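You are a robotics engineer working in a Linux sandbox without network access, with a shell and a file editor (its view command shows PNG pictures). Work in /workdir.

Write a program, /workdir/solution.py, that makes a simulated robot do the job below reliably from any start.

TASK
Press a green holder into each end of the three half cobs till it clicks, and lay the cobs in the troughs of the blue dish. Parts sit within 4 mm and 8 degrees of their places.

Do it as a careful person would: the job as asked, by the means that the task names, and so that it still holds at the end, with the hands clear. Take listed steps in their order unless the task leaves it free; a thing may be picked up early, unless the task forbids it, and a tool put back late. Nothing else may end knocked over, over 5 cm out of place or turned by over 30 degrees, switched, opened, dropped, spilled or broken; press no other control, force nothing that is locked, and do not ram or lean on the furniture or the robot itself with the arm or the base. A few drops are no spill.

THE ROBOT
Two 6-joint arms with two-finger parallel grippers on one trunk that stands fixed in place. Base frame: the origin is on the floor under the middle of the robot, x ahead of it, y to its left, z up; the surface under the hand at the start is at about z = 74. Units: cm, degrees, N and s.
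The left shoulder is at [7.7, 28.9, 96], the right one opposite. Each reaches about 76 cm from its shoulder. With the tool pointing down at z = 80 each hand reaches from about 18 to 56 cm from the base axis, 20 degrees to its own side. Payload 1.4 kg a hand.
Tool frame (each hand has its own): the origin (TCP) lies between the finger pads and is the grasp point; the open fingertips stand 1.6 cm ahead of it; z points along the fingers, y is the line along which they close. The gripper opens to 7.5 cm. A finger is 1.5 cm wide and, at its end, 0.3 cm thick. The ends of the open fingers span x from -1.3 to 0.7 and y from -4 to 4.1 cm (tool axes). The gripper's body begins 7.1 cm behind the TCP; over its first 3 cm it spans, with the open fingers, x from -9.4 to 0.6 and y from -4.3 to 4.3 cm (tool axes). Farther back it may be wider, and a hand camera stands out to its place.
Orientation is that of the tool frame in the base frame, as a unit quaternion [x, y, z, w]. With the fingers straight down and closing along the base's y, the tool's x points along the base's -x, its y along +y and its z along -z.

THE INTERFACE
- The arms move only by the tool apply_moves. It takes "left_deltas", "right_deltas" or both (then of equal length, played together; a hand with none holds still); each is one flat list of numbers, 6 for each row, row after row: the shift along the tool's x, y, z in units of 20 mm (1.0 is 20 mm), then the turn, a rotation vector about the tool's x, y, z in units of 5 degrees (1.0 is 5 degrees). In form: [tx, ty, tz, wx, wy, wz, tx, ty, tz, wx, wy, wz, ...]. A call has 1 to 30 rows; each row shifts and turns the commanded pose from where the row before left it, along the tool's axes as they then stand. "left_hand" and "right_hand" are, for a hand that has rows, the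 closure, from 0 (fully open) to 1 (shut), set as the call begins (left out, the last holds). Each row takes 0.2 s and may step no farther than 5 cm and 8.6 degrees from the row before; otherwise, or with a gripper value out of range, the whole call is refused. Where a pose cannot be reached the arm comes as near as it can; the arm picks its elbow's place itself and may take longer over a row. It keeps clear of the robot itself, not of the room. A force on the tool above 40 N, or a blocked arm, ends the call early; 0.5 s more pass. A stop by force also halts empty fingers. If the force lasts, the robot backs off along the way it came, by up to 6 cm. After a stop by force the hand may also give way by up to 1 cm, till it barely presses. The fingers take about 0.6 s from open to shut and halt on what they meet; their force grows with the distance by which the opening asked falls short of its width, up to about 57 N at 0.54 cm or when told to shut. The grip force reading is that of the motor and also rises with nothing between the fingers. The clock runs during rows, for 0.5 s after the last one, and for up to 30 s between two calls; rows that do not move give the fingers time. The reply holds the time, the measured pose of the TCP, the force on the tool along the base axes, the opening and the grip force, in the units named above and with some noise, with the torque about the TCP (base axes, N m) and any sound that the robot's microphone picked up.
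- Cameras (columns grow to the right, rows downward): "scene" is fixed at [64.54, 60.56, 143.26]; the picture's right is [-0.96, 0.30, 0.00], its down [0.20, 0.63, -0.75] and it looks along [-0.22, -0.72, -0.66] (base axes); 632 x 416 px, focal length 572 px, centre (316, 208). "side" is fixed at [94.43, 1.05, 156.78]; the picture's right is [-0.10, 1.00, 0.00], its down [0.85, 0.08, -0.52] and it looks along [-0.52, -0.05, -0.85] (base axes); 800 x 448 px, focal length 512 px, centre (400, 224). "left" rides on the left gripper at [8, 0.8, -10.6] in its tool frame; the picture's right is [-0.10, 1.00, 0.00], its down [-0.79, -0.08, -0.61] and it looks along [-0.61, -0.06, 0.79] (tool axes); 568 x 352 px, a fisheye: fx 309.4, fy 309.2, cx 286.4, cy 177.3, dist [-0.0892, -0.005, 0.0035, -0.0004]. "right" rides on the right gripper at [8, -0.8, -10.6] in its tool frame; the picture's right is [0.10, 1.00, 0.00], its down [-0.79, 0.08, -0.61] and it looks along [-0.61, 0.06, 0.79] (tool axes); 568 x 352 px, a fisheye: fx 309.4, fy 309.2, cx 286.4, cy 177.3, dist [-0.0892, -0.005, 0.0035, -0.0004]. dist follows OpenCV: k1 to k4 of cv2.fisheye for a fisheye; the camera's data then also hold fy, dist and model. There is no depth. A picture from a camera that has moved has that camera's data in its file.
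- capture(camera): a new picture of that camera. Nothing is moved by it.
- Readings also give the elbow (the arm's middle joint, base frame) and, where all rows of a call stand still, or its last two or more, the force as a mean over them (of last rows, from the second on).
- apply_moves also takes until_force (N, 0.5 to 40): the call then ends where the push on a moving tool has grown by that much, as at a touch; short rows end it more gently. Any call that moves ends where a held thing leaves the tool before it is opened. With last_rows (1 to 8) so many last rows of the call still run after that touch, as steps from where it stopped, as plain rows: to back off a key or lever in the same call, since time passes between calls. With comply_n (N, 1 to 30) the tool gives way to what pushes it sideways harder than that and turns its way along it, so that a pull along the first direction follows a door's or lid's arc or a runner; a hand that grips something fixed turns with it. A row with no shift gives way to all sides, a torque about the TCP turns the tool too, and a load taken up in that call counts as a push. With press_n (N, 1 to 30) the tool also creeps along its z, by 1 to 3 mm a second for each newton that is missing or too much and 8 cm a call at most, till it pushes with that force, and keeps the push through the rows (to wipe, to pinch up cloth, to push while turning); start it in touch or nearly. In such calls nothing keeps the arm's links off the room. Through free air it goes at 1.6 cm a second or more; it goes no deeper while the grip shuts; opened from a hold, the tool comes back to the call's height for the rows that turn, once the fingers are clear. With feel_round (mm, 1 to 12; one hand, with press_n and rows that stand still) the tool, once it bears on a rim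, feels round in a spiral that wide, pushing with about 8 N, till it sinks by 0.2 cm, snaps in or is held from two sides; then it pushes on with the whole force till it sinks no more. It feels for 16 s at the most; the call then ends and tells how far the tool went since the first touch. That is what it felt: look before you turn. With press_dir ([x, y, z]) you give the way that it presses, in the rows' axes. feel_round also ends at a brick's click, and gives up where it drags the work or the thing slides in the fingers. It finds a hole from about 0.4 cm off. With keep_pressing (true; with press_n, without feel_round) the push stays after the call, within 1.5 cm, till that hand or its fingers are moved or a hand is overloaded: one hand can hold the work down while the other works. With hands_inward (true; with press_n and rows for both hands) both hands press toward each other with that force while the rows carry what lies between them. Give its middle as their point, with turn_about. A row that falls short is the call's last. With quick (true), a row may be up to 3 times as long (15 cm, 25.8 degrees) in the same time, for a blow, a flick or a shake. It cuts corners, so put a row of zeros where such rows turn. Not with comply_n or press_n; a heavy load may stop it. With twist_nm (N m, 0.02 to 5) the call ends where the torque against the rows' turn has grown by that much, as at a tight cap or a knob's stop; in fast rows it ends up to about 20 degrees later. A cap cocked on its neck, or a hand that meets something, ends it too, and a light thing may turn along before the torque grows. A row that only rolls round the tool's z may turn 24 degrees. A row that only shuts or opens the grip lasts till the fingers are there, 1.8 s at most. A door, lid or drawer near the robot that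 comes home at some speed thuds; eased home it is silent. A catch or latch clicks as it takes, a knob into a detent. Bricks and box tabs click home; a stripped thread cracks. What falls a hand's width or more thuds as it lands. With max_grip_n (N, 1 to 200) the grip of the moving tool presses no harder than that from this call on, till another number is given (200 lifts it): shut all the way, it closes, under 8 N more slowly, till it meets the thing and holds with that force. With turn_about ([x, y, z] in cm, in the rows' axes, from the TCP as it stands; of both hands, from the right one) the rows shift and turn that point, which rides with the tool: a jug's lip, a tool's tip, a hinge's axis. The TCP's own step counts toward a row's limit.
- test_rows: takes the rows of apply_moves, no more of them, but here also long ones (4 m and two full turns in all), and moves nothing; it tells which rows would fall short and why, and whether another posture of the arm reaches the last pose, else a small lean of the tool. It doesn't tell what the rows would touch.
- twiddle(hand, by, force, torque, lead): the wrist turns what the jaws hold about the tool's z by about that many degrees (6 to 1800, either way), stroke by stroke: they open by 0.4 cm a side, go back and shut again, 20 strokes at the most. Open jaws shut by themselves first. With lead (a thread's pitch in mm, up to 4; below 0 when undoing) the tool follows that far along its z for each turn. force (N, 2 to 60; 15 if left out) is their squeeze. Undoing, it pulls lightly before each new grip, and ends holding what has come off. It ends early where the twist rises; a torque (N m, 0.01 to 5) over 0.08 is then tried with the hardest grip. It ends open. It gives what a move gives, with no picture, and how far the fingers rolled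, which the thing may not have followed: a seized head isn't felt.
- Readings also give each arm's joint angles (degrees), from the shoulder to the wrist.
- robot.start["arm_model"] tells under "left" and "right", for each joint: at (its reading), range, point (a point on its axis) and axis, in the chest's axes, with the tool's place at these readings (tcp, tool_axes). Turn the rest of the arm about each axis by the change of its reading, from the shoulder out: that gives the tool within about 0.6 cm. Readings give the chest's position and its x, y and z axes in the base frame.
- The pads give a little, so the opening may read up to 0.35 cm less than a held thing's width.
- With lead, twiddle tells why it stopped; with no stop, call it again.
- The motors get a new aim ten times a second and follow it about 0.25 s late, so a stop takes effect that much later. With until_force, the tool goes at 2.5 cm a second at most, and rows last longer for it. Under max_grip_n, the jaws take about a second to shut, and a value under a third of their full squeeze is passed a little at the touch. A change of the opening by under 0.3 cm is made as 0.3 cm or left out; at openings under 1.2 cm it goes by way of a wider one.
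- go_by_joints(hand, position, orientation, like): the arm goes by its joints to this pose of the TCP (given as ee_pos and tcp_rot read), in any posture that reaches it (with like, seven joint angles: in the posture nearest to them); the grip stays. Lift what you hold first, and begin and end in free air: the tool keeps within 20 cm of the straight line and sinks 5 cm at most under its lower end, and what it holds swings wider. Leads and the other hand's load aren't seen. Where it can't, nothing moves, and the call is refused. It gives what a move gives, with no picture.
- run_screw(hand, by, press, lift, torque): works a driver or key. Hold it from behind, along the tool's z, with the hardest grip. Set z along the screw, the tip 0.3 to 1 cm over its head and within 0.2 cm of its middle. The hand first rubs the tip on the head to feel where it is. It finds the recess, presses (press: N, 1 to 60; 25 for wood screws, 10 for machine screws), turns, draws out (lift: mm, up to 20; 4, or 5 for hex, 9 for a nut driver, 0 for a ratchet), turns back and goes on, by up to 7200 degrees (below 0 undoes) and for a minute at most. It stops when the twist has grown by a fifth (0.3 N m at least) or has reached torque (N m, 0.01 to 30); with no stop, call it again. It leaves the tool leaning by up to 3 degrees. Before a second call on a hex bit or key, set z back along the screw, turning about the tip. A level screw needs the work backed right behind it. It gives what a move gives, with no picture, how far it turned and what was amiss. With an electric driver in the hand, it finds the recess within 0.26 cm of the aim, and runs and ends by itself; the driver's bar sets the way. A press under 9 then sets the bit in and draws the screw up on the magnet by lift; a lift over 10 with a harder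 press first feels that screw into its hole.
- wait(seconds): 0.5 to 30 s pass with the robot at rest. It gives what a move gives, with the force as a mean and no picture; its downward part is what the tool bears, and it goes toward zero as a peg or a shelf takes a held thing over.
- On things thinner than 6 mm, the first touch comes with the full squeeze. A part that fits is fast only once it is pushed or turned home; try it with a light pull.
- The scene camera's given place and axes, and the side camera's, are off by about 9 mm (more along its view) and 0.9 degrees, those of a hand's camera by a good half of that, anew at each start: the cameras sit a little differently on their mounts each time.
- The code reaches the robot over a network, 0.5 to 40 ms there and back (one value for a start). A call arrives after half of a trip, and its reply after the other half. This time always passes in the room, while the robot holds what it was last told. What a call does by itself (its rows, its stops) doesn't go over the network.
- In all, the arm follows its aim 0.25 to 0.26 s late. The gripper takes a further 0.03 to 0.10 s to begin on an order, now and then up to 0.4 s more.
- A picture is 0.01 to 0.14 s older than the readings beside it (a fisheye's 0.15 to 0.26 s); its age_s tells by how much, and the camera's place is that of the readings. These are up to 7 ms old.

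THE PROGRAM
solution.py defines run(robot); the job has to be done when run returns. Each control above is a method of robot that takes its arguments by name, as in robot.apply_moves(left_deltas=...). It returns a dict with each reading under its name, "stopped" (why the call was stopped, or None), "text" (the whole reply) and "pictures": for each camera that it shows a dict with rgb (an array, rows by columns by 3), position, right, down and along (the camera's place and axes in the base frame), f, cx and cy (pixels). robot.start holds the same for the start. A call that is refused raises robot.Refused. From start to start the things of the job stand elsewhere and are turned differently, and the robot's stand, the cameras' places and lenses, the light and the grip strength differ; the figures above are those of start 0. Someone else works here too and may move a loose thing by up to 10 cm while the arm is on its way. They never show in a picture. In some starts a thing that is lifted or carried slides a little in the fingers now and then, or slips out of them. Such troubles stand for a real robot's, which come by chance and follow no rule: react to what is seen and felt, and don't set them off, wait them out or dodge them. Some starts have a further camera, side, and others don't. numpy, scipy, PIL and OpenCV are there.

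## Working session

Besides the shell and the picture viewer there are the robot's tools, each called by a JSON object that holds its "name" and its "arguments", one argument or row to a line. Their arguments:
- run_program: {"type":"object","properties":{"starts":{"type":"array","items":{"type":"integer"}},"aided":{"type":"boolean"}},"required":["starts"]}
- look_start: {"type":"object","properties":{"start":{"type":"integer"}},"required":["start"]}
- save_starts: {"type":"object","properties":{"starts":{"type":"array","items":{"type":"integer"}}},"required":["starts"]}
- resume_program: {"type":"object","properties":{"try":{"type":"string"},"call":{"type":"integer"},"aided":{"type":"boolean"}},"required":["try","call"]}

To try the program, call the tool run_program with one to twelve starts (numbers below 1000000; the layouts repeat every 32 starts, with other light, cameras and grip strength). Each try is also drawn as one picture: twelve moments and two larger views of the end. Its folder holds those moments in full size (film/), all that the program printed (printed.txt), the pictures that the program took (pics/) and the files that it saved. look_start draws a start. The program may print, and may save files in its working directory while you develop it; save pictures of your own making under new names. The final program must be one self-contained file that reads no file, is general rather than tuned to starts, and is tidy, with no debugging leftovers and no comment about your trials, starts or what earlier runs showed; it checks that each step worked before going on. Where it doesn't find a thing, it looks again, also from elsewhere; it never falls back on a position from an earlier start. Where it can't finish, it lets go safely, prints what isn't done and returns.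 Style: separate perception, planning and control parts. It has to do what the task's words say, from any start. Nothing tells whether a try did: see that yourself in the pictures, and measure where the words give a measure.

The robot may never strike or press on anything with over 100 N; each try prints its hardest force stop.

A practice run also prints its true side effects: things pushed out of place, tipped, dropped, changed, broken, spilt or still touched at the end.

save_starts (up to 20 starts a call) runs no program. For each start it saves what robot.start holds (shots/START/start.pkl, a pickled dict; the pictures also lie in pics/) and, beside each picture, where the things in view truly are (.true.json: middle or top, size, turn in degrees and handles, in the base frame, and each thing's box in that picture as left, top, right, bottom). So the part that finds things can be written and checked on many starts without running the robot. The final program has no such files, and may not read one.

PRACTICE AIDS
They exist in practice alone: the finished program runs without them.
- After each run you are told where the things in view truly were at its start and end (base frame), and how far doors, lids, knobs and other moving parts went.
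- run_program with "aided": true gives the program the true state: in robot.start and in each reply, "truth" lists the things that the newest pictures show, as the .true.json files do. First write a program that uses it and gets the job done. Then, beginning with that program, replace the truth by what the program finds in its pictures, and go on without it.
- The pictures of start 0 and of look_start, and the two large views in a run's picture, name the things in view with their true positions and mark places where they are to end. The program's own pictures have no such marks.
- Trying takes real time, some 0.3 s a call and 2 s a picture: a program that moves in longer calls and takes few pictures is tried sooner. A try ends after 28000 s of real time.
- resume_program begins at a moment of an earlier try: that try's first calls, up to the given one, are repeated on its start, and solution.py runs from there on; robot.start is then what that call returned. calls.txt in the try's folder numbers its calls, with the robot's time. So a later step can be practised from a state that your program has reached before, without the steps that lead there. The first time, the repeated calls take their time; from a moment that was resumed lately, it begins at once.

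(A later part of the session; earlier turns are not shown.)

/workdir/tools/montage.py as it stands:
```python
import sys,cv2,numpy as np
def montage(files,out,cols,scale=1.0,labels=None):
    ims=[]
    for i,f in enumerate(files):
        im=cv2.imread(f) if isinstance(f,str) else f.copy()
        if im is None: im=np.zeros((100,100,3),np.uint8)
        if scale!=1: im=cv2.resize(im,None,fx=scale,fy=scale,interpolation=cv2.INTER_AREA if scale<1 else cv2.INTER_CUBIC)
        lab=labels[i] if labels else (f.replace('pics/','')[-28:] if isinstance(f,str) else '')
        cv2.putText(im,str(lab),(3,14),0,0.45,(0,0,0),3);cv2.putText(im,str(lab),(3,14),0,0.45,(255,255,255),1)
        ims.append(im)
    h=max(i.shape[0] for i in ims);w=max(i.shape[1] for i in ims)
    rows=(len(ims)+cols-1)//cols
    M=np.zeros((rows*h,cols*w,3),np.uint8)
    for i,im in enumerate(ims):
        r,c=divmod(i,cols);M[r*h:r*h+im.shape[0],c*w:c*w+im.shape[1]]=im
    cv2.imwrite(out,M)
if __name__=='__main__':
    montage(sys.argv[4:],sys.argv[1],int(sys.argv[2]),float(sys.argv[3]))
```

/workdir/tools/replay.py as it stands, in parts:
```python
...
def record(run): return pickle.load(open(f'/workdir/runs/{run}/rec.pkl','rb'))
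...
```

```bash
cd /workdir && sed -n 330,600p parts/p4_act.py; cat src/dev.py src/watchdog.py; cat tools/replay.py
```

```text
            scene.observe(pictures[0])

    def check_held(self, arm):
        """Makes sure that the hand still holds its load, and sees how."""
        thing = arm.load
        if not arm.holds():
            raise Trouble(f'the {arm.name} hand does not hold its {thing.kind.name}')
        self.scene.observe_load(self.driver.capture(arm.name), thing)

    # ---- taking and leaving things

    def take(self, arm, thing, grip):
        """Picks a thing up; returns its roll, in the hand, from the way that it lay."""
        scene, driver = self.scene, self.driver
        thing.failures += 1
        self.hover(arm, upright(thing.place()) @ grip.tool, grip.opening)
        before = thing.place()
        self.check_lying(arm, thing)
        if before[:3, X] @ thing.place()[:3, X] < 0:
            if thing.kind is HOLDER:
                raise Trouble('the holder lies the other way round')
            scene.turn_round(thing)
        tool = upright(thing.place()) @ grip.tool
        if not np.isfinite(self.planner.rate(arm, tool[None], np.array([grip.opening]),
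                                             self.planner.obstacles([thing]), leeway=True)[0]):
            raise Trouble(f'no room to grip the {thing.kind.name}')
        self.descend(arm, tool)
        driver.grip(arm, 0)
        scene.attach(thing, arm)
        roll = inverse(upright(thing.place())) @ thing.place()
        self.rise(arm)
        self.check_held(arm)
        thing.failures -= 1
        return roll

    def leave(self, arm, place):
        """Sets the load down at a place, and sees where it has come to lie."""
        scene, driver, thing = self.scene, self.driver, arm.load
        self.descend(arm, shift(z=.25) @ place @ inverse(thing.pose.value))
        driver.line(arm, place @ inverse(thing.pose.value), push=-.7 * thing.kind.weight * UP)
        scene.detach(arm)
        driver.grip(arm, release_opening(thing))
        self.rise(arm)
        self.check_lying(arm, thing)

    def carry(self, arm, place):
        self.hover(arm, place @ inverse(arm.load.pose.value))
        self.check_held(arm)
        self.leave(arm, place)

    def set_aside(self, arm):
        """Puts the load down on a free spot of the table."""
        spots, gaps = self.planner.free_spots(arm.load)
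        distances = np.linalg.norm(spots[:, :3, 3] - arm.load.place()[:3, 3], axis=1)
        place = self.planner.best_place(arm, spots[np.argsort(distances - 6 * gaps)[:600]])
        if place is None:
            raise Trouble(f'no room to put the {arm.load.kind.name} down')
        self.carry(arm, place)

    def drag(self, holder, arm, tool, pull):
        """Draws a holder that no grip reaches nearer, with the shut fingertips on top of it."""
        scene, driver = self.scene, self.driver
        holder.failures += 1
        before = holder.place()
        self.travel(arm, arm.solve(shift(z=3) @ tool), [arm.solve(tool), arm.solve(shift(*pull) @ tool)], FULL_OPENING / 2)
        self.check_lying(arm, holder)
        tool = shift(*(holder.place() - before)[:3, 3]) @ tool
        driver.grip(arm, 0)
        driver.line(arm, shift(z=.3) @ tool)
        driver.settle(arm, .1)
        for place, force in ((tool, 3), (shift(*pull) @ tool, 3), (shift(*pull) @ tool, 0)):
            driver.line(arm, shift(z=-.15) @ place, push=-force * UP)
        scene.put(holder, shift(*pull) @ holder.place())
        self.rise(arm)
        driver.grip(arm, FULL_OPENING / 2)
        self.check_lying(arm, holder)
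        holder.failures -= 1

    def relay(self, thing, taker, grips, givers):
        """Moves a thing so that the taker can grip it, or nearer to that; False if no arm can."""
        move = self.planner.relay(thing, taker, grips, givers)
        if move:
            giver, grip, spot = move
            self.carry(giver, spot @ self.take(giver, thing, grip))
        return bool(move)

    def fetch_holder(self, taker, givers):
        """Brings one more holder to where the taker can grip it for pressing; False if none can be."""
        ready = [holder for holder, _ in self.planner.ready_holders(taker)]
        others = sorted((holder for holder in self.scene.loose(HOLDER) if holder not in ready), key=lambda holder:
                        np.linalg.norm(holder.place()[:3, 3] - taker.root.value[:3, 3]) + 20 * holder.failures)
        for holder in others:
            if self.relay(holder, taker, PRESS_GRIPS, givers):
                return True
        for holder in others:
            move = self.planner.drag(holder, givers)
            if move:
                self.drag(holder, *move)
                return True
        return False

    # ---- pressing a holder in

    def line_up(self, cob_arm, pin_arm, seat):
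        """Looks at cob and holder, and brings the pin onto the cob's axis, close before the hole."""
        for arm in (cob_arm, pin_arm):
            self.check_held(arm)
        target = cob_arm.load.place() @ seat @ shift(-PIN_DEPTH - CLOSE_GAP)
        self.driver.line(pin_arm, target @ inverse(pin_arm.load.pose.value))

    def insert(self, cob_arm, pin_arm, seat):
        """Finds the hole and presses the holder home; if that fails, the pin is drawn clear again."""
        self.line_up(cob_arm, pin_arm, seat)
        for offset in POKES:
            self.line_up(cob_arm, pin_arm, seat)
            press = Press(self.driver, cob_arm, pin_arm, seat)
            try:
                if not press.enter(offset, 12 if pin_arm.load.failures > 1 else 8):
                    continue
                press.drive_home()
            except Trouble as trouble:
                print('Trouble:', trouble)
                if not (cob_arm.holds() and pin_arm.holds()):
                    return False
                press = press.taken_over()
            return press.clicked or not press.withdraw()
        return False

    def press(self, cob_arm, pin_arm):
        scene, driver = self.scene, self.driver
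        cob, holder = cob_arm.load, pin_arm.load
        holder.failures += 1
        found = self.planner.meeting(cob_arm, pin_arm, [end for end in (-1, 1) if end not in cob.holders])
        if found is None:
            return self.set_aside(pin_arm if holder.failures < 3 else cob_arm)
        end, meeting = found
        apart = lambda: cob.place() @ meeting.seat @ shift(-STANDOFF) @ inverse(holder.pose.value)
        self.travel(cob_arm, cob_arm.solve(meeting.cob @ inverse(cob.pose.value)))
        way = self.planner.route(pin_arm, pin_arm.solve(apart()))
        if way is None:
            raise Trouble('no free way to the cob')
        driver.follow(pin_arm, way[1:])
        seated = self.insert(cob_arm, pin_arm, meeting.seat)
        if seated:
            scene.join(cob, end, meeting.seat, pin_arm)
            driver.grip(pin_arm, 3.2)
        driver.line(pin_arm, apart())
        if not seated:
            raise Trouble('the holder did not click in')

    # ---- the whole job

    def lay(self, arm):
        scene, cob = self.scene, arm.load
        place = self.planner.best_place(arm, np.array([trough @ rot(Z, turn) for turn in (0, np.pi)
                                                       for trough in scene.free_troughs(cob)]))
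        if place is None:
            cob.failures += 1
            return self.set_aside(arm)
        local = inverse(scene.dish.place()) @ place
        self.hover(arm, place @ inverse(cob.pose.value))
        self.check_held(arm)
        self.check_lying(arm, scene.dish)
        cob.layings += 1
        self.leave(arm, scene.dish.place() @ local)

    def go_on(self, cob_arm):
        """The next step with the cob that an arm holds."""
        pin_arm = self.scene.other(cob_arm)
        if len(cob_arm.load.holders) == 2:
            self.lay(cob_arm)
        elif pin_arm.load:
            self.press(cob_arm, pin_arm)
        elif ready := self.planner.ready_holders(pin_arm):
            self.take(pin_arm, *ready[0])
        elif not self.fetch_holder(pin_arm, [pin_arm]):
            self.set_aside(cob_arm)

    def begin(self):
        """The next step toward holding a cob, with holders ready for it; False if there is none."""
        for arm, cob, grips in self.planner.jobs():
            other = self.scene.other(arm)
            free = [hand for hand in self.scene.arms if not hand.load]
            ready = len(self.planner.ready_holders(other)) + bool(other.load)
            direct = self.planner.grips(arm, cob, grips)
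            if arm.load:
                self.set_aside(arm)
            elif ready + len(cob.holders) < 2 and self.fetch_holder(other, free):
                pass
            elif not ready and len(cob.holders) < 2:
                continue
            elif direct:
                self.take(arm, cob, direct[min(cob.failures, len(direct) - 1)])
            elif not self.relay(cob, arm, grips, free):
                continue
            return True
        return False

    def step(self):
        """Does the next thing; False when nothing is left to do."""
        scene = self.scene
        for thing in [thing for thing in scene.things if thing.arm is None and thing.misses >= 2]:
            scene.lose(thing)
        cob_arms = [arm for arm in scene.arms if arm.load and arm.load.kind is COB]
        if scene.missing and self.hunts < 2:
            self.hunt()
        elif cob_arms:
            self.go_on(cob_arms[0])
        elif not self.begin():
            return self.finish()
        return True

    def finish(self):
        """Frees the hands and takes a last look; True if that shows something to be put right."""
        scene = self.scene
        done = [cob for cob in scene.loose(COB) if scene.is_done(cob)]
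        for arm in scene.arms:
            if arm.load:
                self.set_aside(arm)
            self.to_rest(arm)
        for camera in scene.cameras:
            scene.observe(self.driver.capture(camera))
        return any(cob.misses >= 2 or not scene.is_done(cob) for cob in done)

    def recover(self):
        """Notes what the hands have lost, and gets them clear of the table and of each other."""
        scene = self.scene
        for arm in scene.arms:
            if arm.load and not arm.holds():
                opening = release_opening(arm.load)
                scene.lose(arm.load)
                self.driver.grip(arm, max(opening, arm.opening))
            if arm.tool()[Z, 3] < TABLE + HOVER:
                self.rise(arm)

    def run(self):
        self.survey()
        troubles = in_a_row = 0
        for _ in range(90):
            try:
                if in_a_row:
                    self.recover()
                if not self.step():
                    break
                in_a_row = 0
            except Trouble as trouble:
                print('Trouble:', trouble)
                troubles, in_a_row = troubles + 1, in_a_row + 1
                if troubles > 25 or in_a_row > 6:
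                    break
        done = sum(self.scene.is_done(cob) for cob in self.scene.loose(COB))
        print('Done.' if done == COB.count else f'Not done: only {done} of {COB.count} cobs are in their troughs.')


def run(robot):
    Job(robot).run()

import pickle as _pk, traceback as _tb
np.set_printoptions(precision=2, suppress=True, linewidth=220)
_KIND = {'corn dish': DISH, 'half corn cob': COB, 'corn holder': HOLDER}


class _Rec:
    def __init__(s, robot):
        s.r = robot; s.start = robot.start; s.Refused = robot.Refused; s.log = []; s.last = robot.start
        s.log.append(('start', {}, s.strip(robot.start)))
    def strip(s, d):
        o = dict(d); o['pictures'] = {c: dict(p, rgb=cv2.imencode('.png', p['rgb'])[1]) for c, p in d.get('pictures', {}).items()}
        return o
    def __getattr__(s, n):
        def f(**k):
            d = getattr(s.r, n)(**k); s.last = dict(s.last, **d); s.log.append((n, k, s.strip(d)))
            for l in d.get('text', '').split('\n'):
                if l.startswith('heard') or l.startswith('stopped') or 'short' in l or 'reach' in l: print('   !', len(s.log) - 1, l[:200])
            return d
        return f


def _truth(rec, thing):
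    T = [t for t in rec.last.get('truth', []) if _KIND.get(t['name']) is thing.kind]
    if not T: return ''
    c = (thing.place() @ shift(1.1 * (thing.kind is HOLDER)))[:3, 3]
    t = min(T, key=lambda t: np.linalg.norm(t['centre'] - c))
    return f" true-est {t['centre'] - c}"


def _instrument(job, rec, after=None):
    sc = job.scene
    def nm(a):
        if isinstance(a, Arm): return a.name[0].upper()
        if isinstance(a, Thing): return a.kind.name[0] + str(a.pose.slot.start // 6) + str(a.place()[:2, 3].round(0))
        if isinstance(a, Grip): return 'slant%.0f/open%.1f/sc%.1f' % (a.slant, a.opening, a.score)
        return ''
    def wrap(o, name, post=None, pre=True):
        f = getattr(o, name)
        def g(*a, **k):
            if pre: print('%d t%.0f' % (len(rec.log), rec.last['time']), name, *filter(None, map(nm, a)), flush=True)
            try: return f(*a, **k)
            finally:
                if post: post(*a)
        setattr(o, name, g)
    for n in ('take', 'press', 'lay', 'drag', 'set_aside', 'carry', 'recover', 'finish'): wrap(job, n)
    show = lambda *a: print('   things', ' '.join('%s%s' % (nm(t), 'v%.1f' % t.pin_votes if t.kind is HOLDER else '') for t in sc.things), 'missing', [t.kind.name for t in sc.missing])
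    at = sc.attach
    def attach(t, a): at(t, a); print('   attach', t.pose.value[[0, 2], 3], 't%.1f' % np.degrees(np.arcsin(t.pose.value[2, 0])))
    sc.attach = attach
    wrap(job, 'survey', show); wrap(job, 'hunt', show)
    wrap(job, 'check_lying', lambda a, t: print('   lying', len(rec.log) - 1, t.kind.name, 'm%.2f' % t.match, 'v%.2f' % t.pin_votes if t.kind is HOLDER else '', _truth(rec, t), 'misfit %.2f %.1f' % tuple(sc.misfit(t) / np.array([1, DEG])) if len(t.holders) == 2 else ''), False)
    wrap(job, 'check_held', lambda a: a.load and print('   held', len(rec.log) - 1, a.load.kind.name, 'm%.2f' % a.load.match, 'w%.2f' % a.opening, a.load.pose.value[[0, 2], 3], 't%.1f' % np.degrees(np.arcsin(a.load.pose.value[2, 0])), _truth(rec, a.load), 'hole', *job.hole, *(['other m%.2f' % sc.other(a).load.match] if sc.other(a).load else [])), False)
    push = Press.push
    def p(self, f, d):
        r = push(self, f, d); TR.append('%.0f:%.2f' % (f, r[0]) + ('(%.1f,%.1f)' % tuple(r[1:]) if np.hypot(*r[1:]) > .15 or f == 0 else '')); return r
    Press.push = p; TR = []
    def flush(*a):
        if TR: print('   push', *TR); TR.clear()
    lu = job.line_up
    job.line_up = lambda *a: (flush(), lu(*a))
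    wrap(job, 'insert', flush, False)
    fh = sc.find_holes
    def holes(pic):
        r = fh(pic); job.hole = [(px - pic.pixels((c.place() @ mouth(e))[None, :3, 3])[0]).round(1) for c, e, px in r] if getattr(job, 'hp', None) is not pic else job.hole; job.hp = pic; return r
    sc.find_holes = holes


def run(robot):
    _watchdog(2400)
    rec = _Rec(robot); job = Job(rec); _instrument(job, rec); t0 = _time.process_time()
    import contextlib
    with open('log.txt', 'w', buffering=1) as f, contextlib.redirect_stdout(f):
        try: job.run()
        except Exception: print('CRASH', _tb.format_exc())
    L = open('log.txt').read().split('\n')
    print('cpu %.0f' % (_time.process_time() - t0), 'snaps', sum('heard: snap' in l for l in L), [l[:70] for l in L if l[:5] in ('Troub', 'Done.', 'Not d', 'CRASH')][:8])
    _pk.dump(rec.log, open('rec.pkl', 'wb'))
import os as _os, threading as _th, time as _time
def _watchdog(limit):
    def bark():
        _time.sleep(limit); print('WATCHDOG', flush=True); _os._exit(3)
    _th.Thread(target=bark, daemon=True).start()
"""Replays a recorded try through the code that made it (or other code), up to a call."""
import sys,pickle,runpy,io,contextlib,numpy as np,cv2
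sys.path.insert(0,'/workdir/tools')
from montage import montage
np.set_printoptions(precision=2,suppress=True,linewidth=220)
class Stop(BaseException): pass
def decode(d): return dict(d,pictures={c:dict(p,rgb=cv2.imdecode(p['rgb'],1)) for c,p in d['pictures'].items()})
def record(run): return pickle.load(open(f'/workdir/runs/{run}/rec.pkl','rb'))
class Replay:
    class Refused(Exception): pass
    def __init__(s,run,stop): s.log=record(run);s.start=decode(s.log[0][2]);s.n=0;s.stop=stop
    def __getattr__(s,name):
        def f(**k):
            if s.n>=min(s.stop,len(s.log)-1): raise Stop
            s.n+=1;assert s.log[s.n][0]==name,(s.n,name);return decode(s.log[s.n][2])
        return f
def replay(run,stop,code=None,hook=None):
    G={};f=code or f'/workdir/runs/{run}/solution.py';exec(compile(open(f).read(),f,'exec'),G);r=Replay(run,stop);job=G['Job'](r);job.shots={}
    cap=job.driver.capture
    def capture(c):
        p=cap(c);p.n=r.n;p.rgb=decode(r.log[r.n][2])['pictures'][c]['rgb'];p.truth=r.log[r.n][2].get('truth');job.shots[r.n]=p;return p
    job.driver.capture=capture
    if hook: hook(job,r,G)
    try: job.run()
    except Stop: pass
    return job,r,G
def draw(G,sc,p,S=2,crop=None):
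    im=cv2.resize(np.ascontiguousarray((255*(p.rgb[...,::-1]/255.)**.7).astype(np.uint8)),None,fx=S,fy=S,interpolation=cv2.INTER_CUBIC);tf=G['transform']
    _,tools=sc.place_robot(p)
    for thing,kind,place,slopes,screen in sc.marks(p,tools):
        c=p.contour(kind,place)
        if c is None: continue
        local,u,n,_=c;vis=p.within(u)&G['on_outline'](kind,local)&~G['hidden'](p.pose[:3,3],tf(place,local),screen,.12);off,ok=p.edges(kind,u,n,3)
        for a,v,o,k in zip(u,vis,off,ok):
            if v: cv2.circle(im,tuple(((a+.5)*S-.5).round().astype(int)),1,(255,0,255) if k and abs(o)<1.5 else (0,0,255),-1)
        for x in {'holder':[4],'cob':[-5.5,5.5]}.get(kind.name,[]): cv2.drawMarker(im,tuple(((p.pixels(tf(place,np.array([[x,0,0.]])))[0]+.5)*S-.5).clip(-9,9999).round().astype(int)),(255,255,0),0,7)
    return im if crop is None else im[crop[1]*S:crop[3]*S,crop[0]*S:crop[2]*S]
def shots(run,ns,S=2,crop=None,code=None):
    out=[]
    def hook(job,r,G):
        ob=job.scene.observe
        def observe(p):
            ob(p)
            if p.n in ns and p.n==r.n and p.n not in [o[0] for o in out]: out.append((p.n,draw(G,job.scene,p,S,crop)))
        job.scene.observe=observe
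    res=replay(run,max(ns),code,hook);return [o[1] for o in out],res
```

```bash
cd /workdir/tools && timeout 100 python3 - <<'E'
from replay import *
L=record('015_start7')
print(len(L))
for n in (325,330,336,len(L)-1):
    T=L[n][2].get('truth',[])
    for t in T:
        if t['name']=='corn holder' and t['centre'][1]>20: print(n,{k:v for k,v in t.items() if k not in('box','name')})
E
grep -n -i -B3 -A6 'left the\|slip\|leaves' ../runs/015_start*/log.txt | cut -c1-220 | head -40; tail -22 ../runs/015_start7/log.txt | cut -c1-200; sed -n 1,193p mock.py | head -60
```

```text
418
../runs/015_start13/log.txt-111-399 t613 take L c12[21. 48.] slant8/open6.6/sc3.0
../runs/015_start13/log.txt-112-   lying 400 cob m0.89   true-est [ 0.11  0.41 -0.05] 
../runs/015_start13/log.txt-113-   attach [-0.25  0.67] t8.2
../runs/015_start13/log.txt:114:   ! 407 stopped in row 7 (left hand): the held thing left the tool; the commanded pose is now the measured one
../runs/015_start13/log.txt:115:Trouble: stopped in row 7 (left hand): the held thing left the tool; the commanded pose is now the measured one
../runs/015_start13/log.txt-116-408 t629 recover
../runs/015_start13/log.txt-117-409 t631 hunt
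../runs/015_start13/log.txt-118-   things h17[38. 20.]v2.1 h19[30. 24.]v4.1 d10[38. 39.] c11[44. 39.] c13[38. 39.] c12[21. 48.] missing []
../runs/015_start13/log.txt-119-413 t631 take L c12[21. 48.] slant0/open6.6/sc2.7
../runs/015_start13/log.txt-120-   lying 414 cob m0.89   true-est [0.11 0.43 0.05] 
../runs/015_start13/log.txt-121-   attach [-0.3  0.6] t0.0
   held 369 cob m0.57 w4.45 [-0.09  1.48] t15.7  true-est [ 0.26 -0.54  0.23] hole other mnan
   held 370 holder m0.96 w1.71 [-0.19  1.18] t20.2  true-est [ 0.42 -0.33  0.06] hole [-0.3  1.2] other mnan
   ! 385 heard: snap
   push 0:-0.86(0.1,0.3) 0:-0.54(0.0,0.3) 0:-0.19(-0.0,0.2) 0:0.07(-0.1,0.0) 0:0.28(-0.0,-0.0) 0:0.32(-0.0,-0.2) 0:0.31(0.0,-0.2) 2:0.34 4:0.47 6:1.12 8:1.32 10:1.38 12:1.39 14:1.93(-0.1,0.0) 0:1.86(0
390 t586 set_aside L
390 t586 carry L
   held 391 cob m0.76 w4.45 [-0.1   1.48] t15.7  true-est [ 0.05 -0.44  0.17] hole
   lying 398 cob m1.00   true-est [ 0.28 -0.49  0.05] 
399 t597 hunt
   things d10[53. -1.] c11[53. -1.] c12[58. -5.] c13[55. 17.] h19[60. 12.]v0.7 missing []
403 t597 take L h19[60. 12.] slant42/open3.6/sc1.3
   lying 405 holder m0.14 v0.00  true-est [-1.39 -1.79  0.2 ] 
Trouble: a holder is not where it was
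406 t604 recover
406 t604 hunt
   things d10[53. -1.] c11[53. -1.] c12[58. -5.] c13[55. 17.] h19[60. 12.]v0.8 missing []
410 t604 take L h19[60. 12.] slant12/open3.6/sc1.1
   lying 411 holder m0.89 v0.00  true-est [-27.93  31.25   2.  ] 
Trouble: a holder is not where it was
412 t612 recover
412 t612 finish
Not done: only 2 of 3 cobs are in their troughs.
"""Rough stand-in for the simulator: finds coding errors and planning dead ends."""
import os
os.environ['OMP_NUM_THREADS']=os.environ['OPENBLAS_NUM_THREADS']='1'
from lib import *
load(('p4_act',),globals());import lib;[globals().pop(k,0) for k in()]
load(('p1_model','p2_see','p3_plan','p4_act'),globals());cv2.setNumThreads(1)
from truth import things as truth_things
KIND={'corn dish':DISH,'half corn cob':COB,'corn holder':HOLDER}
class Refused(Exception): pass
def dense(P,n=4):
    h=ConvexHull(P+np.random.default_rng(0).normal(size=P.shape)*1e-6);e={tuple(sorted((s[i],s[(i+1)%3]))) for s in h.simplices for i in range(3)};e=np.array([x for x in e if np.linalg.norm(P[x[0]]-P[x[1]])>3] or [(0,0)])
    return np.r_[P,np.concatenate([P[e[:,0]]*t+P[e[:,1]]*(1-t) for t in np.arange(1,n)/n])]
DENSE={k:dense(k.outline) for k in(DISH,COB,HOLDER)};SPH=FACES[:26]
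class Mock:
    Refused=Refused
    def __init__(s,n,trouble=0):
        r=s.r=np.random.default_rng(n);s.trouble=trouble;st=pickle.load(open(f'/workdir/shots/{n%32}/start.pkl','rb'));tr=truth_things(n%32);s.st=st;s.arms={};s.aim={};s.fr={};s.mount={};s.cam={}
        for name,side in(('left',1),('right',-1)):
            U=lambda v:Unknown(v,0)
            a=s.arms[name]=Arm(name,U(shift(6,30*side,96)@from_step(r.normal(size=6)*ROOT_SPREAD*.6)),U(r.normal(size=6)*ZERO_SPREAD*.8),U(np.zeros(6)))
            a.readings=s.aim[name]=solve_joints(a.nominal_root,read_pose(st,a));s.fr[name]=np.zeros(6);a.bend=np.zeros(6)
            s.mount[name]=inverse(read_pose(st,a))@camera_pose(st['pictures'][name]);s.cam[name]=s.mount[name]@from_step(r.normal(size=6)*MOUNT_SPREAD*.7)
        for c in st['pictures']:
            if c not in s.cam: s.cam[c]=camera_pose(st['pictures'][c])@from_step(r.normal(size=6)*STAND_SPREAD*.7)
        s.things=[]
        for t in tr:
            if t['name'] in KIND:
                k=KIND[t['name']];T=shift(*t['centre'][:2],TABLE+k.half_size[2])@rot(Z,(t['yaw']+180*(k is HOLDER))*DEG);s.things.append(Thing(k,Unknown(T@shift(-1.1) if k is HOLDER else T,0)))
        assert len(s.things)==10,len(s.things)
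        s.dish=[t for t in s.things if t.kind is DISH][0];D=s.dish.place()[:2,3]
        L=[t for t in tr if t['name']=='leaflet' and np.linalg.norm(t['centre'][:2]-D)<35]
        s.leaf=shift(*L[0]['centre'][:2],74)@rot(Z,L[0]['yaw']*DEG)@shift(y=-9.65) if L else shift(z=-1.05)@s.dish.place()@shift(y=13.5)
        s.leaf=s.leaf@rot(X,-30*DEG);s.ink=np.c_[r.uniform(-19,19,150),np.zeros(150),r.uniform(2,28,150)]
        s.calls=s.pics=s.t=0;s.gap={};s.snap=r.uniform(12,24);s.depth=0;s.notes=[];s.start=s.reply();s.start['pictures']={c:s.render(c) for c in st['pictures']}
    def tool(s,a): return a.tool(a.joints()-a.bend)
    def place(s,t): return t.pose.value if t.arm is None else s.tool(t.arm)@t.pose.value
    def reply(s,text='',stopped=None):
        d=dict(stopped=stopped,text=text,time=s.t)
        for n,a in s.arms.items():
            T=link_frames(a.nominal_root,a.readings)[-1];d[n+'_ee_pos']=T[:3,3];d[n+'_tcp_rot']=Rotation.from_matrix(T[:3,:3]).as_quat();d[n+'_opening']=a.opening
        return d
    def render(s,c):
        data=dict(s.st['pictures'][c]);h,w=data['rgb'].shape[:2];data['rgb']=np.full((8,8,3),100);p=Picture(c,data)
        if c in s.arms:
            a=s.arms[c];p.pose=s.tool(a)@s.cam[c];N=link_frames(a.nominal_root,a.readings)[-1]@s.mount[c]
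            data.update(position=N[:3,3],right=N[:3,0],down=N[:3,1],along=N[:3,2])
        else: p.pose=s.cam[c]
        im=np.full((h*2,w*2,3),(170,165,160),np.uint8);items=[(300,transform(s.leaf,x+grid((-1,1),[0],(-.6,.6))),(60,60,60)) for x in s.ink]
        for t in s.things:
            for k,l in t.parts():
                T=s.place(t)@l;d=np.linalg.norm(T[:3,3]-p.pose[:3,3])
                items.append((250 if k is DISH else d,transform(T,DENSE[k]*(1-(k is HOLDER)*.63*d/p.focal[0]/np.array([1.75,.87,.87]))),{DISH:(40,70,130),COB:(200,160,40),HOLDER:(25,90,35)}[k]))
                if k is COB:
                    for e in(-1,1):
                        M=T@mouth(e)
                        if (M[:3,3]-p.pose[:3,3])@M[:3,0]>0: items+=[(d-.001,transform(M,lathe([(0,1.35)],16)),(190,175,130)),(d-.002,transform(M,lathe([(0,.2)],12)),(30,25,10))]
                if k is HOLDER and not l[:3,3].any(): items.append((np.linalg.norm(T[:3,:3]@[3,0,0]+T[:3,3]-p.pose[:3,3])+.1,transform(T,lathe([(1.75,.12),(4,.12)],6)),(90,90,90)))
        for n,a in s.arms.items():
            B=a.bodies(a.joints()-a.bend)
            if n==c:
```

```bash
cd /workdir/tools && timeout 100 python3 - <<'E'
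from replay import *
L=record('015_start7')
for n in (0,325,330,336,405):
    T=L[n][2].get('truth',[])
    for t in T:
        if t['name']=='corn holder' and t['centre'][0]>55 and t['centre'][1]>8 and t['centre'][2]<76: print(n,{k:v for k,v in t.items() if k not in('box','name')})
E
grep -n -A8 'drag' ../runs/015_start7/log.txt | cut -c1-220 | head -30;  sed -n 60,193p mock.py
```

```text
0 {'centre': [63.4, 14.4, 74.9], 'size': [1.8, 1.8, 5.8], 'yaw': -93.0, 'tilt': 90, 'foot_top_z': [74.0, 75.8]}
0 {'centre': [68.2, 9.8, 74.9], 'size': [1.8, 1.8, 5.8], 'yaw': -133.0, 'tilt': 90, 'foot_top_z': [74.0, 75.8]}
325 {'centre': [68.2, 9.8, 74.9], 'size': [1.8, 1.8, 5.8], 'yaw': -133.0, 'tilt': 90, 'foot_top_z': [74.0, 75.8]}
330 {'centre': [61.4, 12.4, 75.1], 'size': [1.8, 1.8, 5.8], 'yaw': -44.0, 'tilt': 90, 'foot_top_z': [73.8, 76.3]}
336 {'centre': [61.4, 12.4, 75.1], 'size': [1.8, 1.8, 5.8], 'yaw': -44.0, 'tilt': 90, 'foot_top_z': [73.8, 76.3]}
405 {'centre': [61.4, 12.4, 75.1], 'size': [1.8, 1.8, 5.8], 'yaw': -44.0, 'tilt': 90, 'foot_top_z': [73.8, 76.3]}
91:322 t478 drag h19[67.  9.] L
92-   lying 325 holder m0.98 v2.45  true-est [ 0.32 -0.37 -0.  ] 
93-   lying 334 holder m0.82 v0.02  true-est [ 0.23 -0.41  0.2 ] 
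94-Trouble: a holder is not where it was
95-335 t503 recover
96-335 t503 take L h19[60. 12.] slant12/open3.6/sc1.0
97-   lying 336 holder m0.79 v0.00  true-est [-26.7   29.04   2.  ] 
98-Trouble: a holder is not where it was
99-337 t510 recover
            if n==c:
                for sd in(-1,1): items.append((12,transform(s.tool(a)@shift(y=sd*a.opening/2)@np.diag([1.,sd,1,1]),FINGERTIP.outline),(20,20,20)))
            else:
                for so,T in B:
                    b=transform(T,so.balls);items.append((np.linalg.norm(b[:,:3].mean(0)-p.pose[:3,3]),(b[:,None,:3]+SPH*b[:,None,3:]*.9).reshape(-1,3),(20,20,20)))
        for _,P,col in sorted(items,key=lambda x:-x[0]):
            q=transform(inverse(p.pose),P);q=q[q[:,2]>.3*np.linalg.norm(q,axis=1)]
            if len(q)>2: cv2.fillConvexPoly(im,cv2.convexHull((((p.project(q)+.5)*2-.5)*8).clip(-1e5,1e5).round().astype(np.int32)),col,8,3)
        data['rgb']=np.clip(cv2.GaussianBlur(cv2.resize(im,(w,h),interpolation=cv2.INTER_AREA),None,.6)+s.r.normal(size=(h,w,3))*2,0,255).astype(np.uint8);return data
    def capture(s,camera): s.pics+=1;return dict(pictures={camera:s.render(camera)},stopped=None,text='')
    def pose_arm(s,a,F=np.zeros(3)):
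        q=s.aim[a.name]-s.fr[a.name]
        for _ in range(6):
            fr=a.frames(q+a.zero.value);pt=(fr[-1]@(a.load.pose.value if a.load else shift(*TIP)))[:3,3]
            g=joint_torques(fr,pt,F+UP*(a.load.kind.weight if a.load else 0))/STIFFNESS;q=s.aim[a.name]-s.fr[a.name]-g
        a.readings=q;a.bend=FLEX_SHARE*joint_torques(fr,pt,F)/STIFFNESS;return abs(g).max()
    def pin(s,C,H):
        R=[inverse(s.place(C.load)@mouth(e))@s.place(H.load)@shift(PIN_TIP) for e in(-1,1)];k=int(np.argmin([np.linalg.norm(r[:3,3]) for r in R]))
        return 2*k-1,R[k][0,3],np.hypot(*R[k][1:3,3]),np.degrees(np.arccos(min(R[k][0,0],1)))
    def physics(s):
        out='';A=list(s.arms.values());K={a.load.kind:a for a in A if a.load};s.force=0
        if len(K)==2 and (s.depth>0 or getattr(s,'near',False)):
            C,H=K[COB],K[HOLDER];e,d,lat,ang=s.pin(C,H);ax=(s.place(C.load)@mouth(e))[:3,0]
            if s.depth<=0: s.hit=lat<.3 and ang<10;s.entry=(lat,ang)
            lo,hi=max(0,getattr(s,'F',0)-5),getattr(s,'F',0)+5
            for _ in range(10):
                F=(lo+hi)/2;lag=max(s.pose_arm(C,-F*ax),s.pose_arm(H,F*ax));d=s.pin(C,H)[1]
                lim=min(.5+max(F-3,0)*.5,1.6 if F<s.snap else 2.25) if s.hit else 0
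                if d>max(lim,2.25 if s.depth>9 else 0): lo=F
                else: hi=F
            s.force=s.F=F
            if s.hit and d>2.19 and s.depth<9: out='heard: snap\n';s.depth=10;s.end=e;s.notes.append('snap%.2f/%.0f'%s.entry)
            elif s.depth<9: s.depth=max(d,0)
            if lag>.5: s.notes.append('BLOCKED')
        else:
            s.F=0
            for a in A:
                s.pose_arm(a)
                if a.load:
                    l=inverse(s.dish.place())@s.place(a.load);low=TABLE+a.load.kind.half_size[2]+.75*(abs(l[0,3])<7 and abs(l[1,3])<11)
                    for F in np.arange(.1,4,.1):
                        if s.place(a.load)[2,3]>low-.01: break
                        s.pose_arm(a,-F*UP)
        if len(K)==2: e,d,lat,ang=s.pin(K[COB],K[HOLDER]);s.near=-1<d<3 and lat<2
        for a in A:
            if a.opening<.1 and not a.load:
                for t in s.things:
                    if t.kind is HOLDER and t.arm is None:
                        tip=lambda:(s.tool(a)@shift(*TIP))[:3,3];l=inverse(t.place())@np.r_[tip(),1]
                        if getattr(a,'drags',None) is t or (abs(l[0])<2 and abs(l[1])<1 and l[2]<1):
                            for F in np.arange(0,10,.1):
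                                s.pose_arm(a,-F*UP)
                                if tip()[2]>TABLE+1.9: break
                            if F>1 and getattr(a,'drags',None) is t: t.pose.value=shift(*(tip()-a.was)[:2])@t.pose.value
                            a.drags=t if F>1 else None;a.was=tip()
        return out
    def drop(s,a):
        t=a.load;T=s.place(t);a.load=t.arm=None
        if s.depth>9 and t.kind is HOLDER:
            c=[b.load for b in s.arms.values() if b.load][0];c.holders[s.end]=mouth(s.end)@SEATED@rot(X,np.pi/2);s.things.remove(t)
        else:
            l=inverse(s.dish.place())@T;t.pose.value=shift(*T[:2,3],TABLE+t.kind.half_size[2])@rot(Z,heading(T))
            if abs(l[0,3])<7 and abs(l[1,3])<11 and t.kind is COB: t.pose.value=s.dish.place()@shift(l[0,3])@min(TROUGHS,key=lambda u:abs(u[1,3]-l[1,3]))@rot(Z,np.pi*(l[0,0]<0))
            h=(T-t.pose.value)[2,3]
            if h>.6: s.notes.append('DROP%.1f'%h)
        s.depth=0;s.near=False
    def hand(s,a,c):
        w=7.5*(1-c)
        if a.load and w>2*a.load.kind.half_size[1]: s.drop(a)
        if not a.load and w<a.opening:
            for t in s.things:
                if t.kind is DISH or t.arm: continue
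                L=inverse(s.tool(a))@t.place();l=inverse(L)@[0,0,1,1];r=t.kind.half_size[1]
                if abs(l[0])<t.kind.half_size[0]+.3 and abs(l[2])<r+.3 and abs(L[1,3])<a.opening/2-r+.3 and w<2*r:
                    s.notes.append('%s%s%.2f'%(a.name[0].upper(),t.kind.name[0],abs(L[1,3])));Scene.attach(type('F',(),dict(filter=type('G',(),dict(loosen=lambda *a:0))))(),t,a);a.opening=4.47 if t.kind is COB else 1.68
        if not a.load: a.opening=w
    def watch(s):
        A=list(s.arms.values());B=[a.bodies(a.joints()-a.bend) for a in A]
        def note(k,v):
            if v<s.gap.get(k,(9,))[0]: s.gap[k]=(round(float(v),2),s.doing)
        note('arms',clearance(balls_of(B[0]),B[1]))
        for a,b in zip(A,B):
            bl=balls_of(b);note('table',(bl[:,2]-bl[:,3]).min()-TABLE);note('leaf',clearance(bl,[(box((-21,21),(0,9),(0,30)),s.leaf)]))
            if not getattr(a,'drags',None) and a.opening>.1: [note(k.name,clearance(bl,[x for t in s.things if t.arm is None and t.kind is k for x in t.bodies()])) for k in(DISH,COB,HOLDER)]
            if a.load: note('load',clearance(balls_of(a.load.bodies(s.place(a.load))),[x for t in s.things if t.arm is None and t.kind is not DISH for x in t.bodies()]))
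    def apply_moves(s,**k):
        s.calls+=1;text='';rows={n:np.reshape(k[n+'_deltas'],(-1,6)) for n in s.arms if n+'_deltas' in k};N={len(r) for r in rows.values()};assert len(N)==1;N=N.pop();assert 1<=N<=30
        for n,r in rows.items():
            assert np.linalg.norm(r[:,:3],axis=1).max()<=2.5 and np.linalg.norm(r[:,3:],axis=1).max()<=1.72
            if n+'_hand' in k: assert 0<=k[n+'_hand']<=1;s.hand(s.arms[n],k[n+'_hand'])
        for i in range(N):
            if not any(r[i].any() for r in rows.values()) and 0<i: s.t+=.2;continue
            for n,r in rows.items():
                a=s.arms[n];q=solve_joints(a.nominal_root,link_frames(a.nominal_root,s.aim[n])[-1]@from_step(r[i]*ROW_UNITS))
                if np.minimum(q-JOINT_LOW,JOINT_HIGH-q).min()<-2*DEG: s.notes.append('RANGE')
                lim=np.radians([.15,.2,.2,.3,.2,.3]);s.fr[n]=np.clip(s.fr[n]+q-s.aim[n],-lim,lim);s.aim[n]=q
            text+=s.physics();s.watch();s.t+=.2
            for a in s.arms.values():
                if a.load and s.trouble and not s.near and s.place(a.load)[2,3]>TABLE+5 and s.r.random()<.002:
                    s.drop(a);a.opening=0;s.physics()
                    for n in rows: s.aim[n]=s.arms[n].readings
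                    return s.reply('','the held thing left the tool')
        s.t+=.5
        if s.trouble and N>10 and s.pics>18 and s.r.random()<.04:
            L=[t for t in s.things if t.arm is None and t.kind is not DISH and not t.holders]
            for _ in range(20 if L else 0):
                t=L[s.r.integers(len(L))];T=shift(*s.r.uniform(-7,7,2))@t.place()@rot(Z,s.r.normal()*.5);l=inverse(s.dish.place())@T
                if clearance(balls_of(t.bodies(T)),[b for u in s.things if u is not t for b in u.bodies()])>.5 and abs(l[0,3])<26 and -22<l[1,3]<8: t.pose.value=T;s.notes.append('MOVED');break
        return s.reply(text)
    near=False;doing=''
def trial(n,trouble=0,verbose=False):
    import traceback,io,contextlib
    m=Mock(n,trouble);t0=time.time();log=[];job=Job(m)
    for name in('take','press','lay','drag','set_aside','hunt','relay'):
        def wrap(f,name):
            def g(*a,**k):
                log.append(name[:2]);t=time.time();m.doing=name[:2]+str(m.calls)
                try: return f(*a,**k)
                finally:
                    if verbose: print(name,m.calls,m.pics,'%.1fs'%(time.time()-t),m.notes[-1:],flush=True)
            return g
        setattr(job,name,wrap(getattr(job,name),name))
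    buf=io.StringIO()
    try:
        with contextlib.redirect_stdout(sys.stdout if verbose else buf): job.run()
    except Exception: traceback.print_exc()
    ok=[(len(t.holders),round(float(min(np.linalg.norm((t.place()-m.dish.place()@u)[:3,3]) for u in TROUGHS)),2)) for t in m.things if t.kind is COB]
    good=all(a==2 and b<.4 for a,b in ok);T=[l.replace('Trouble: ','') for l in buf.getvalue().split('\n') if l and l!='Done.']
    print(n,'OK' if good else 'FAIL %s'%ok,'calls',m.calls,'pics',m.pics,'t %.0f cpu %.0f'%(m.t,time.time()-t0),{k:log.count(k) for k in('re','dr','se','hu') if k in log},{k:v for k,v in m.gap.items() if v[0]<(.5 if k in('arms','leaf') else 0)},[x for x in m.notes if x.isupper() or x[0]=='D'][:6],{x:T.count(x) for x in T},flush=True)
    if verbose: print(m.notes,m.gap)
    return m,job
if __name__=='__main__':
    tr=int('-t' in sys.argv)
    for n in [int(a) for a in sys.argv[1:] if a.isdigit()]: trial(n,tr,'-v' in sys.argv)
```

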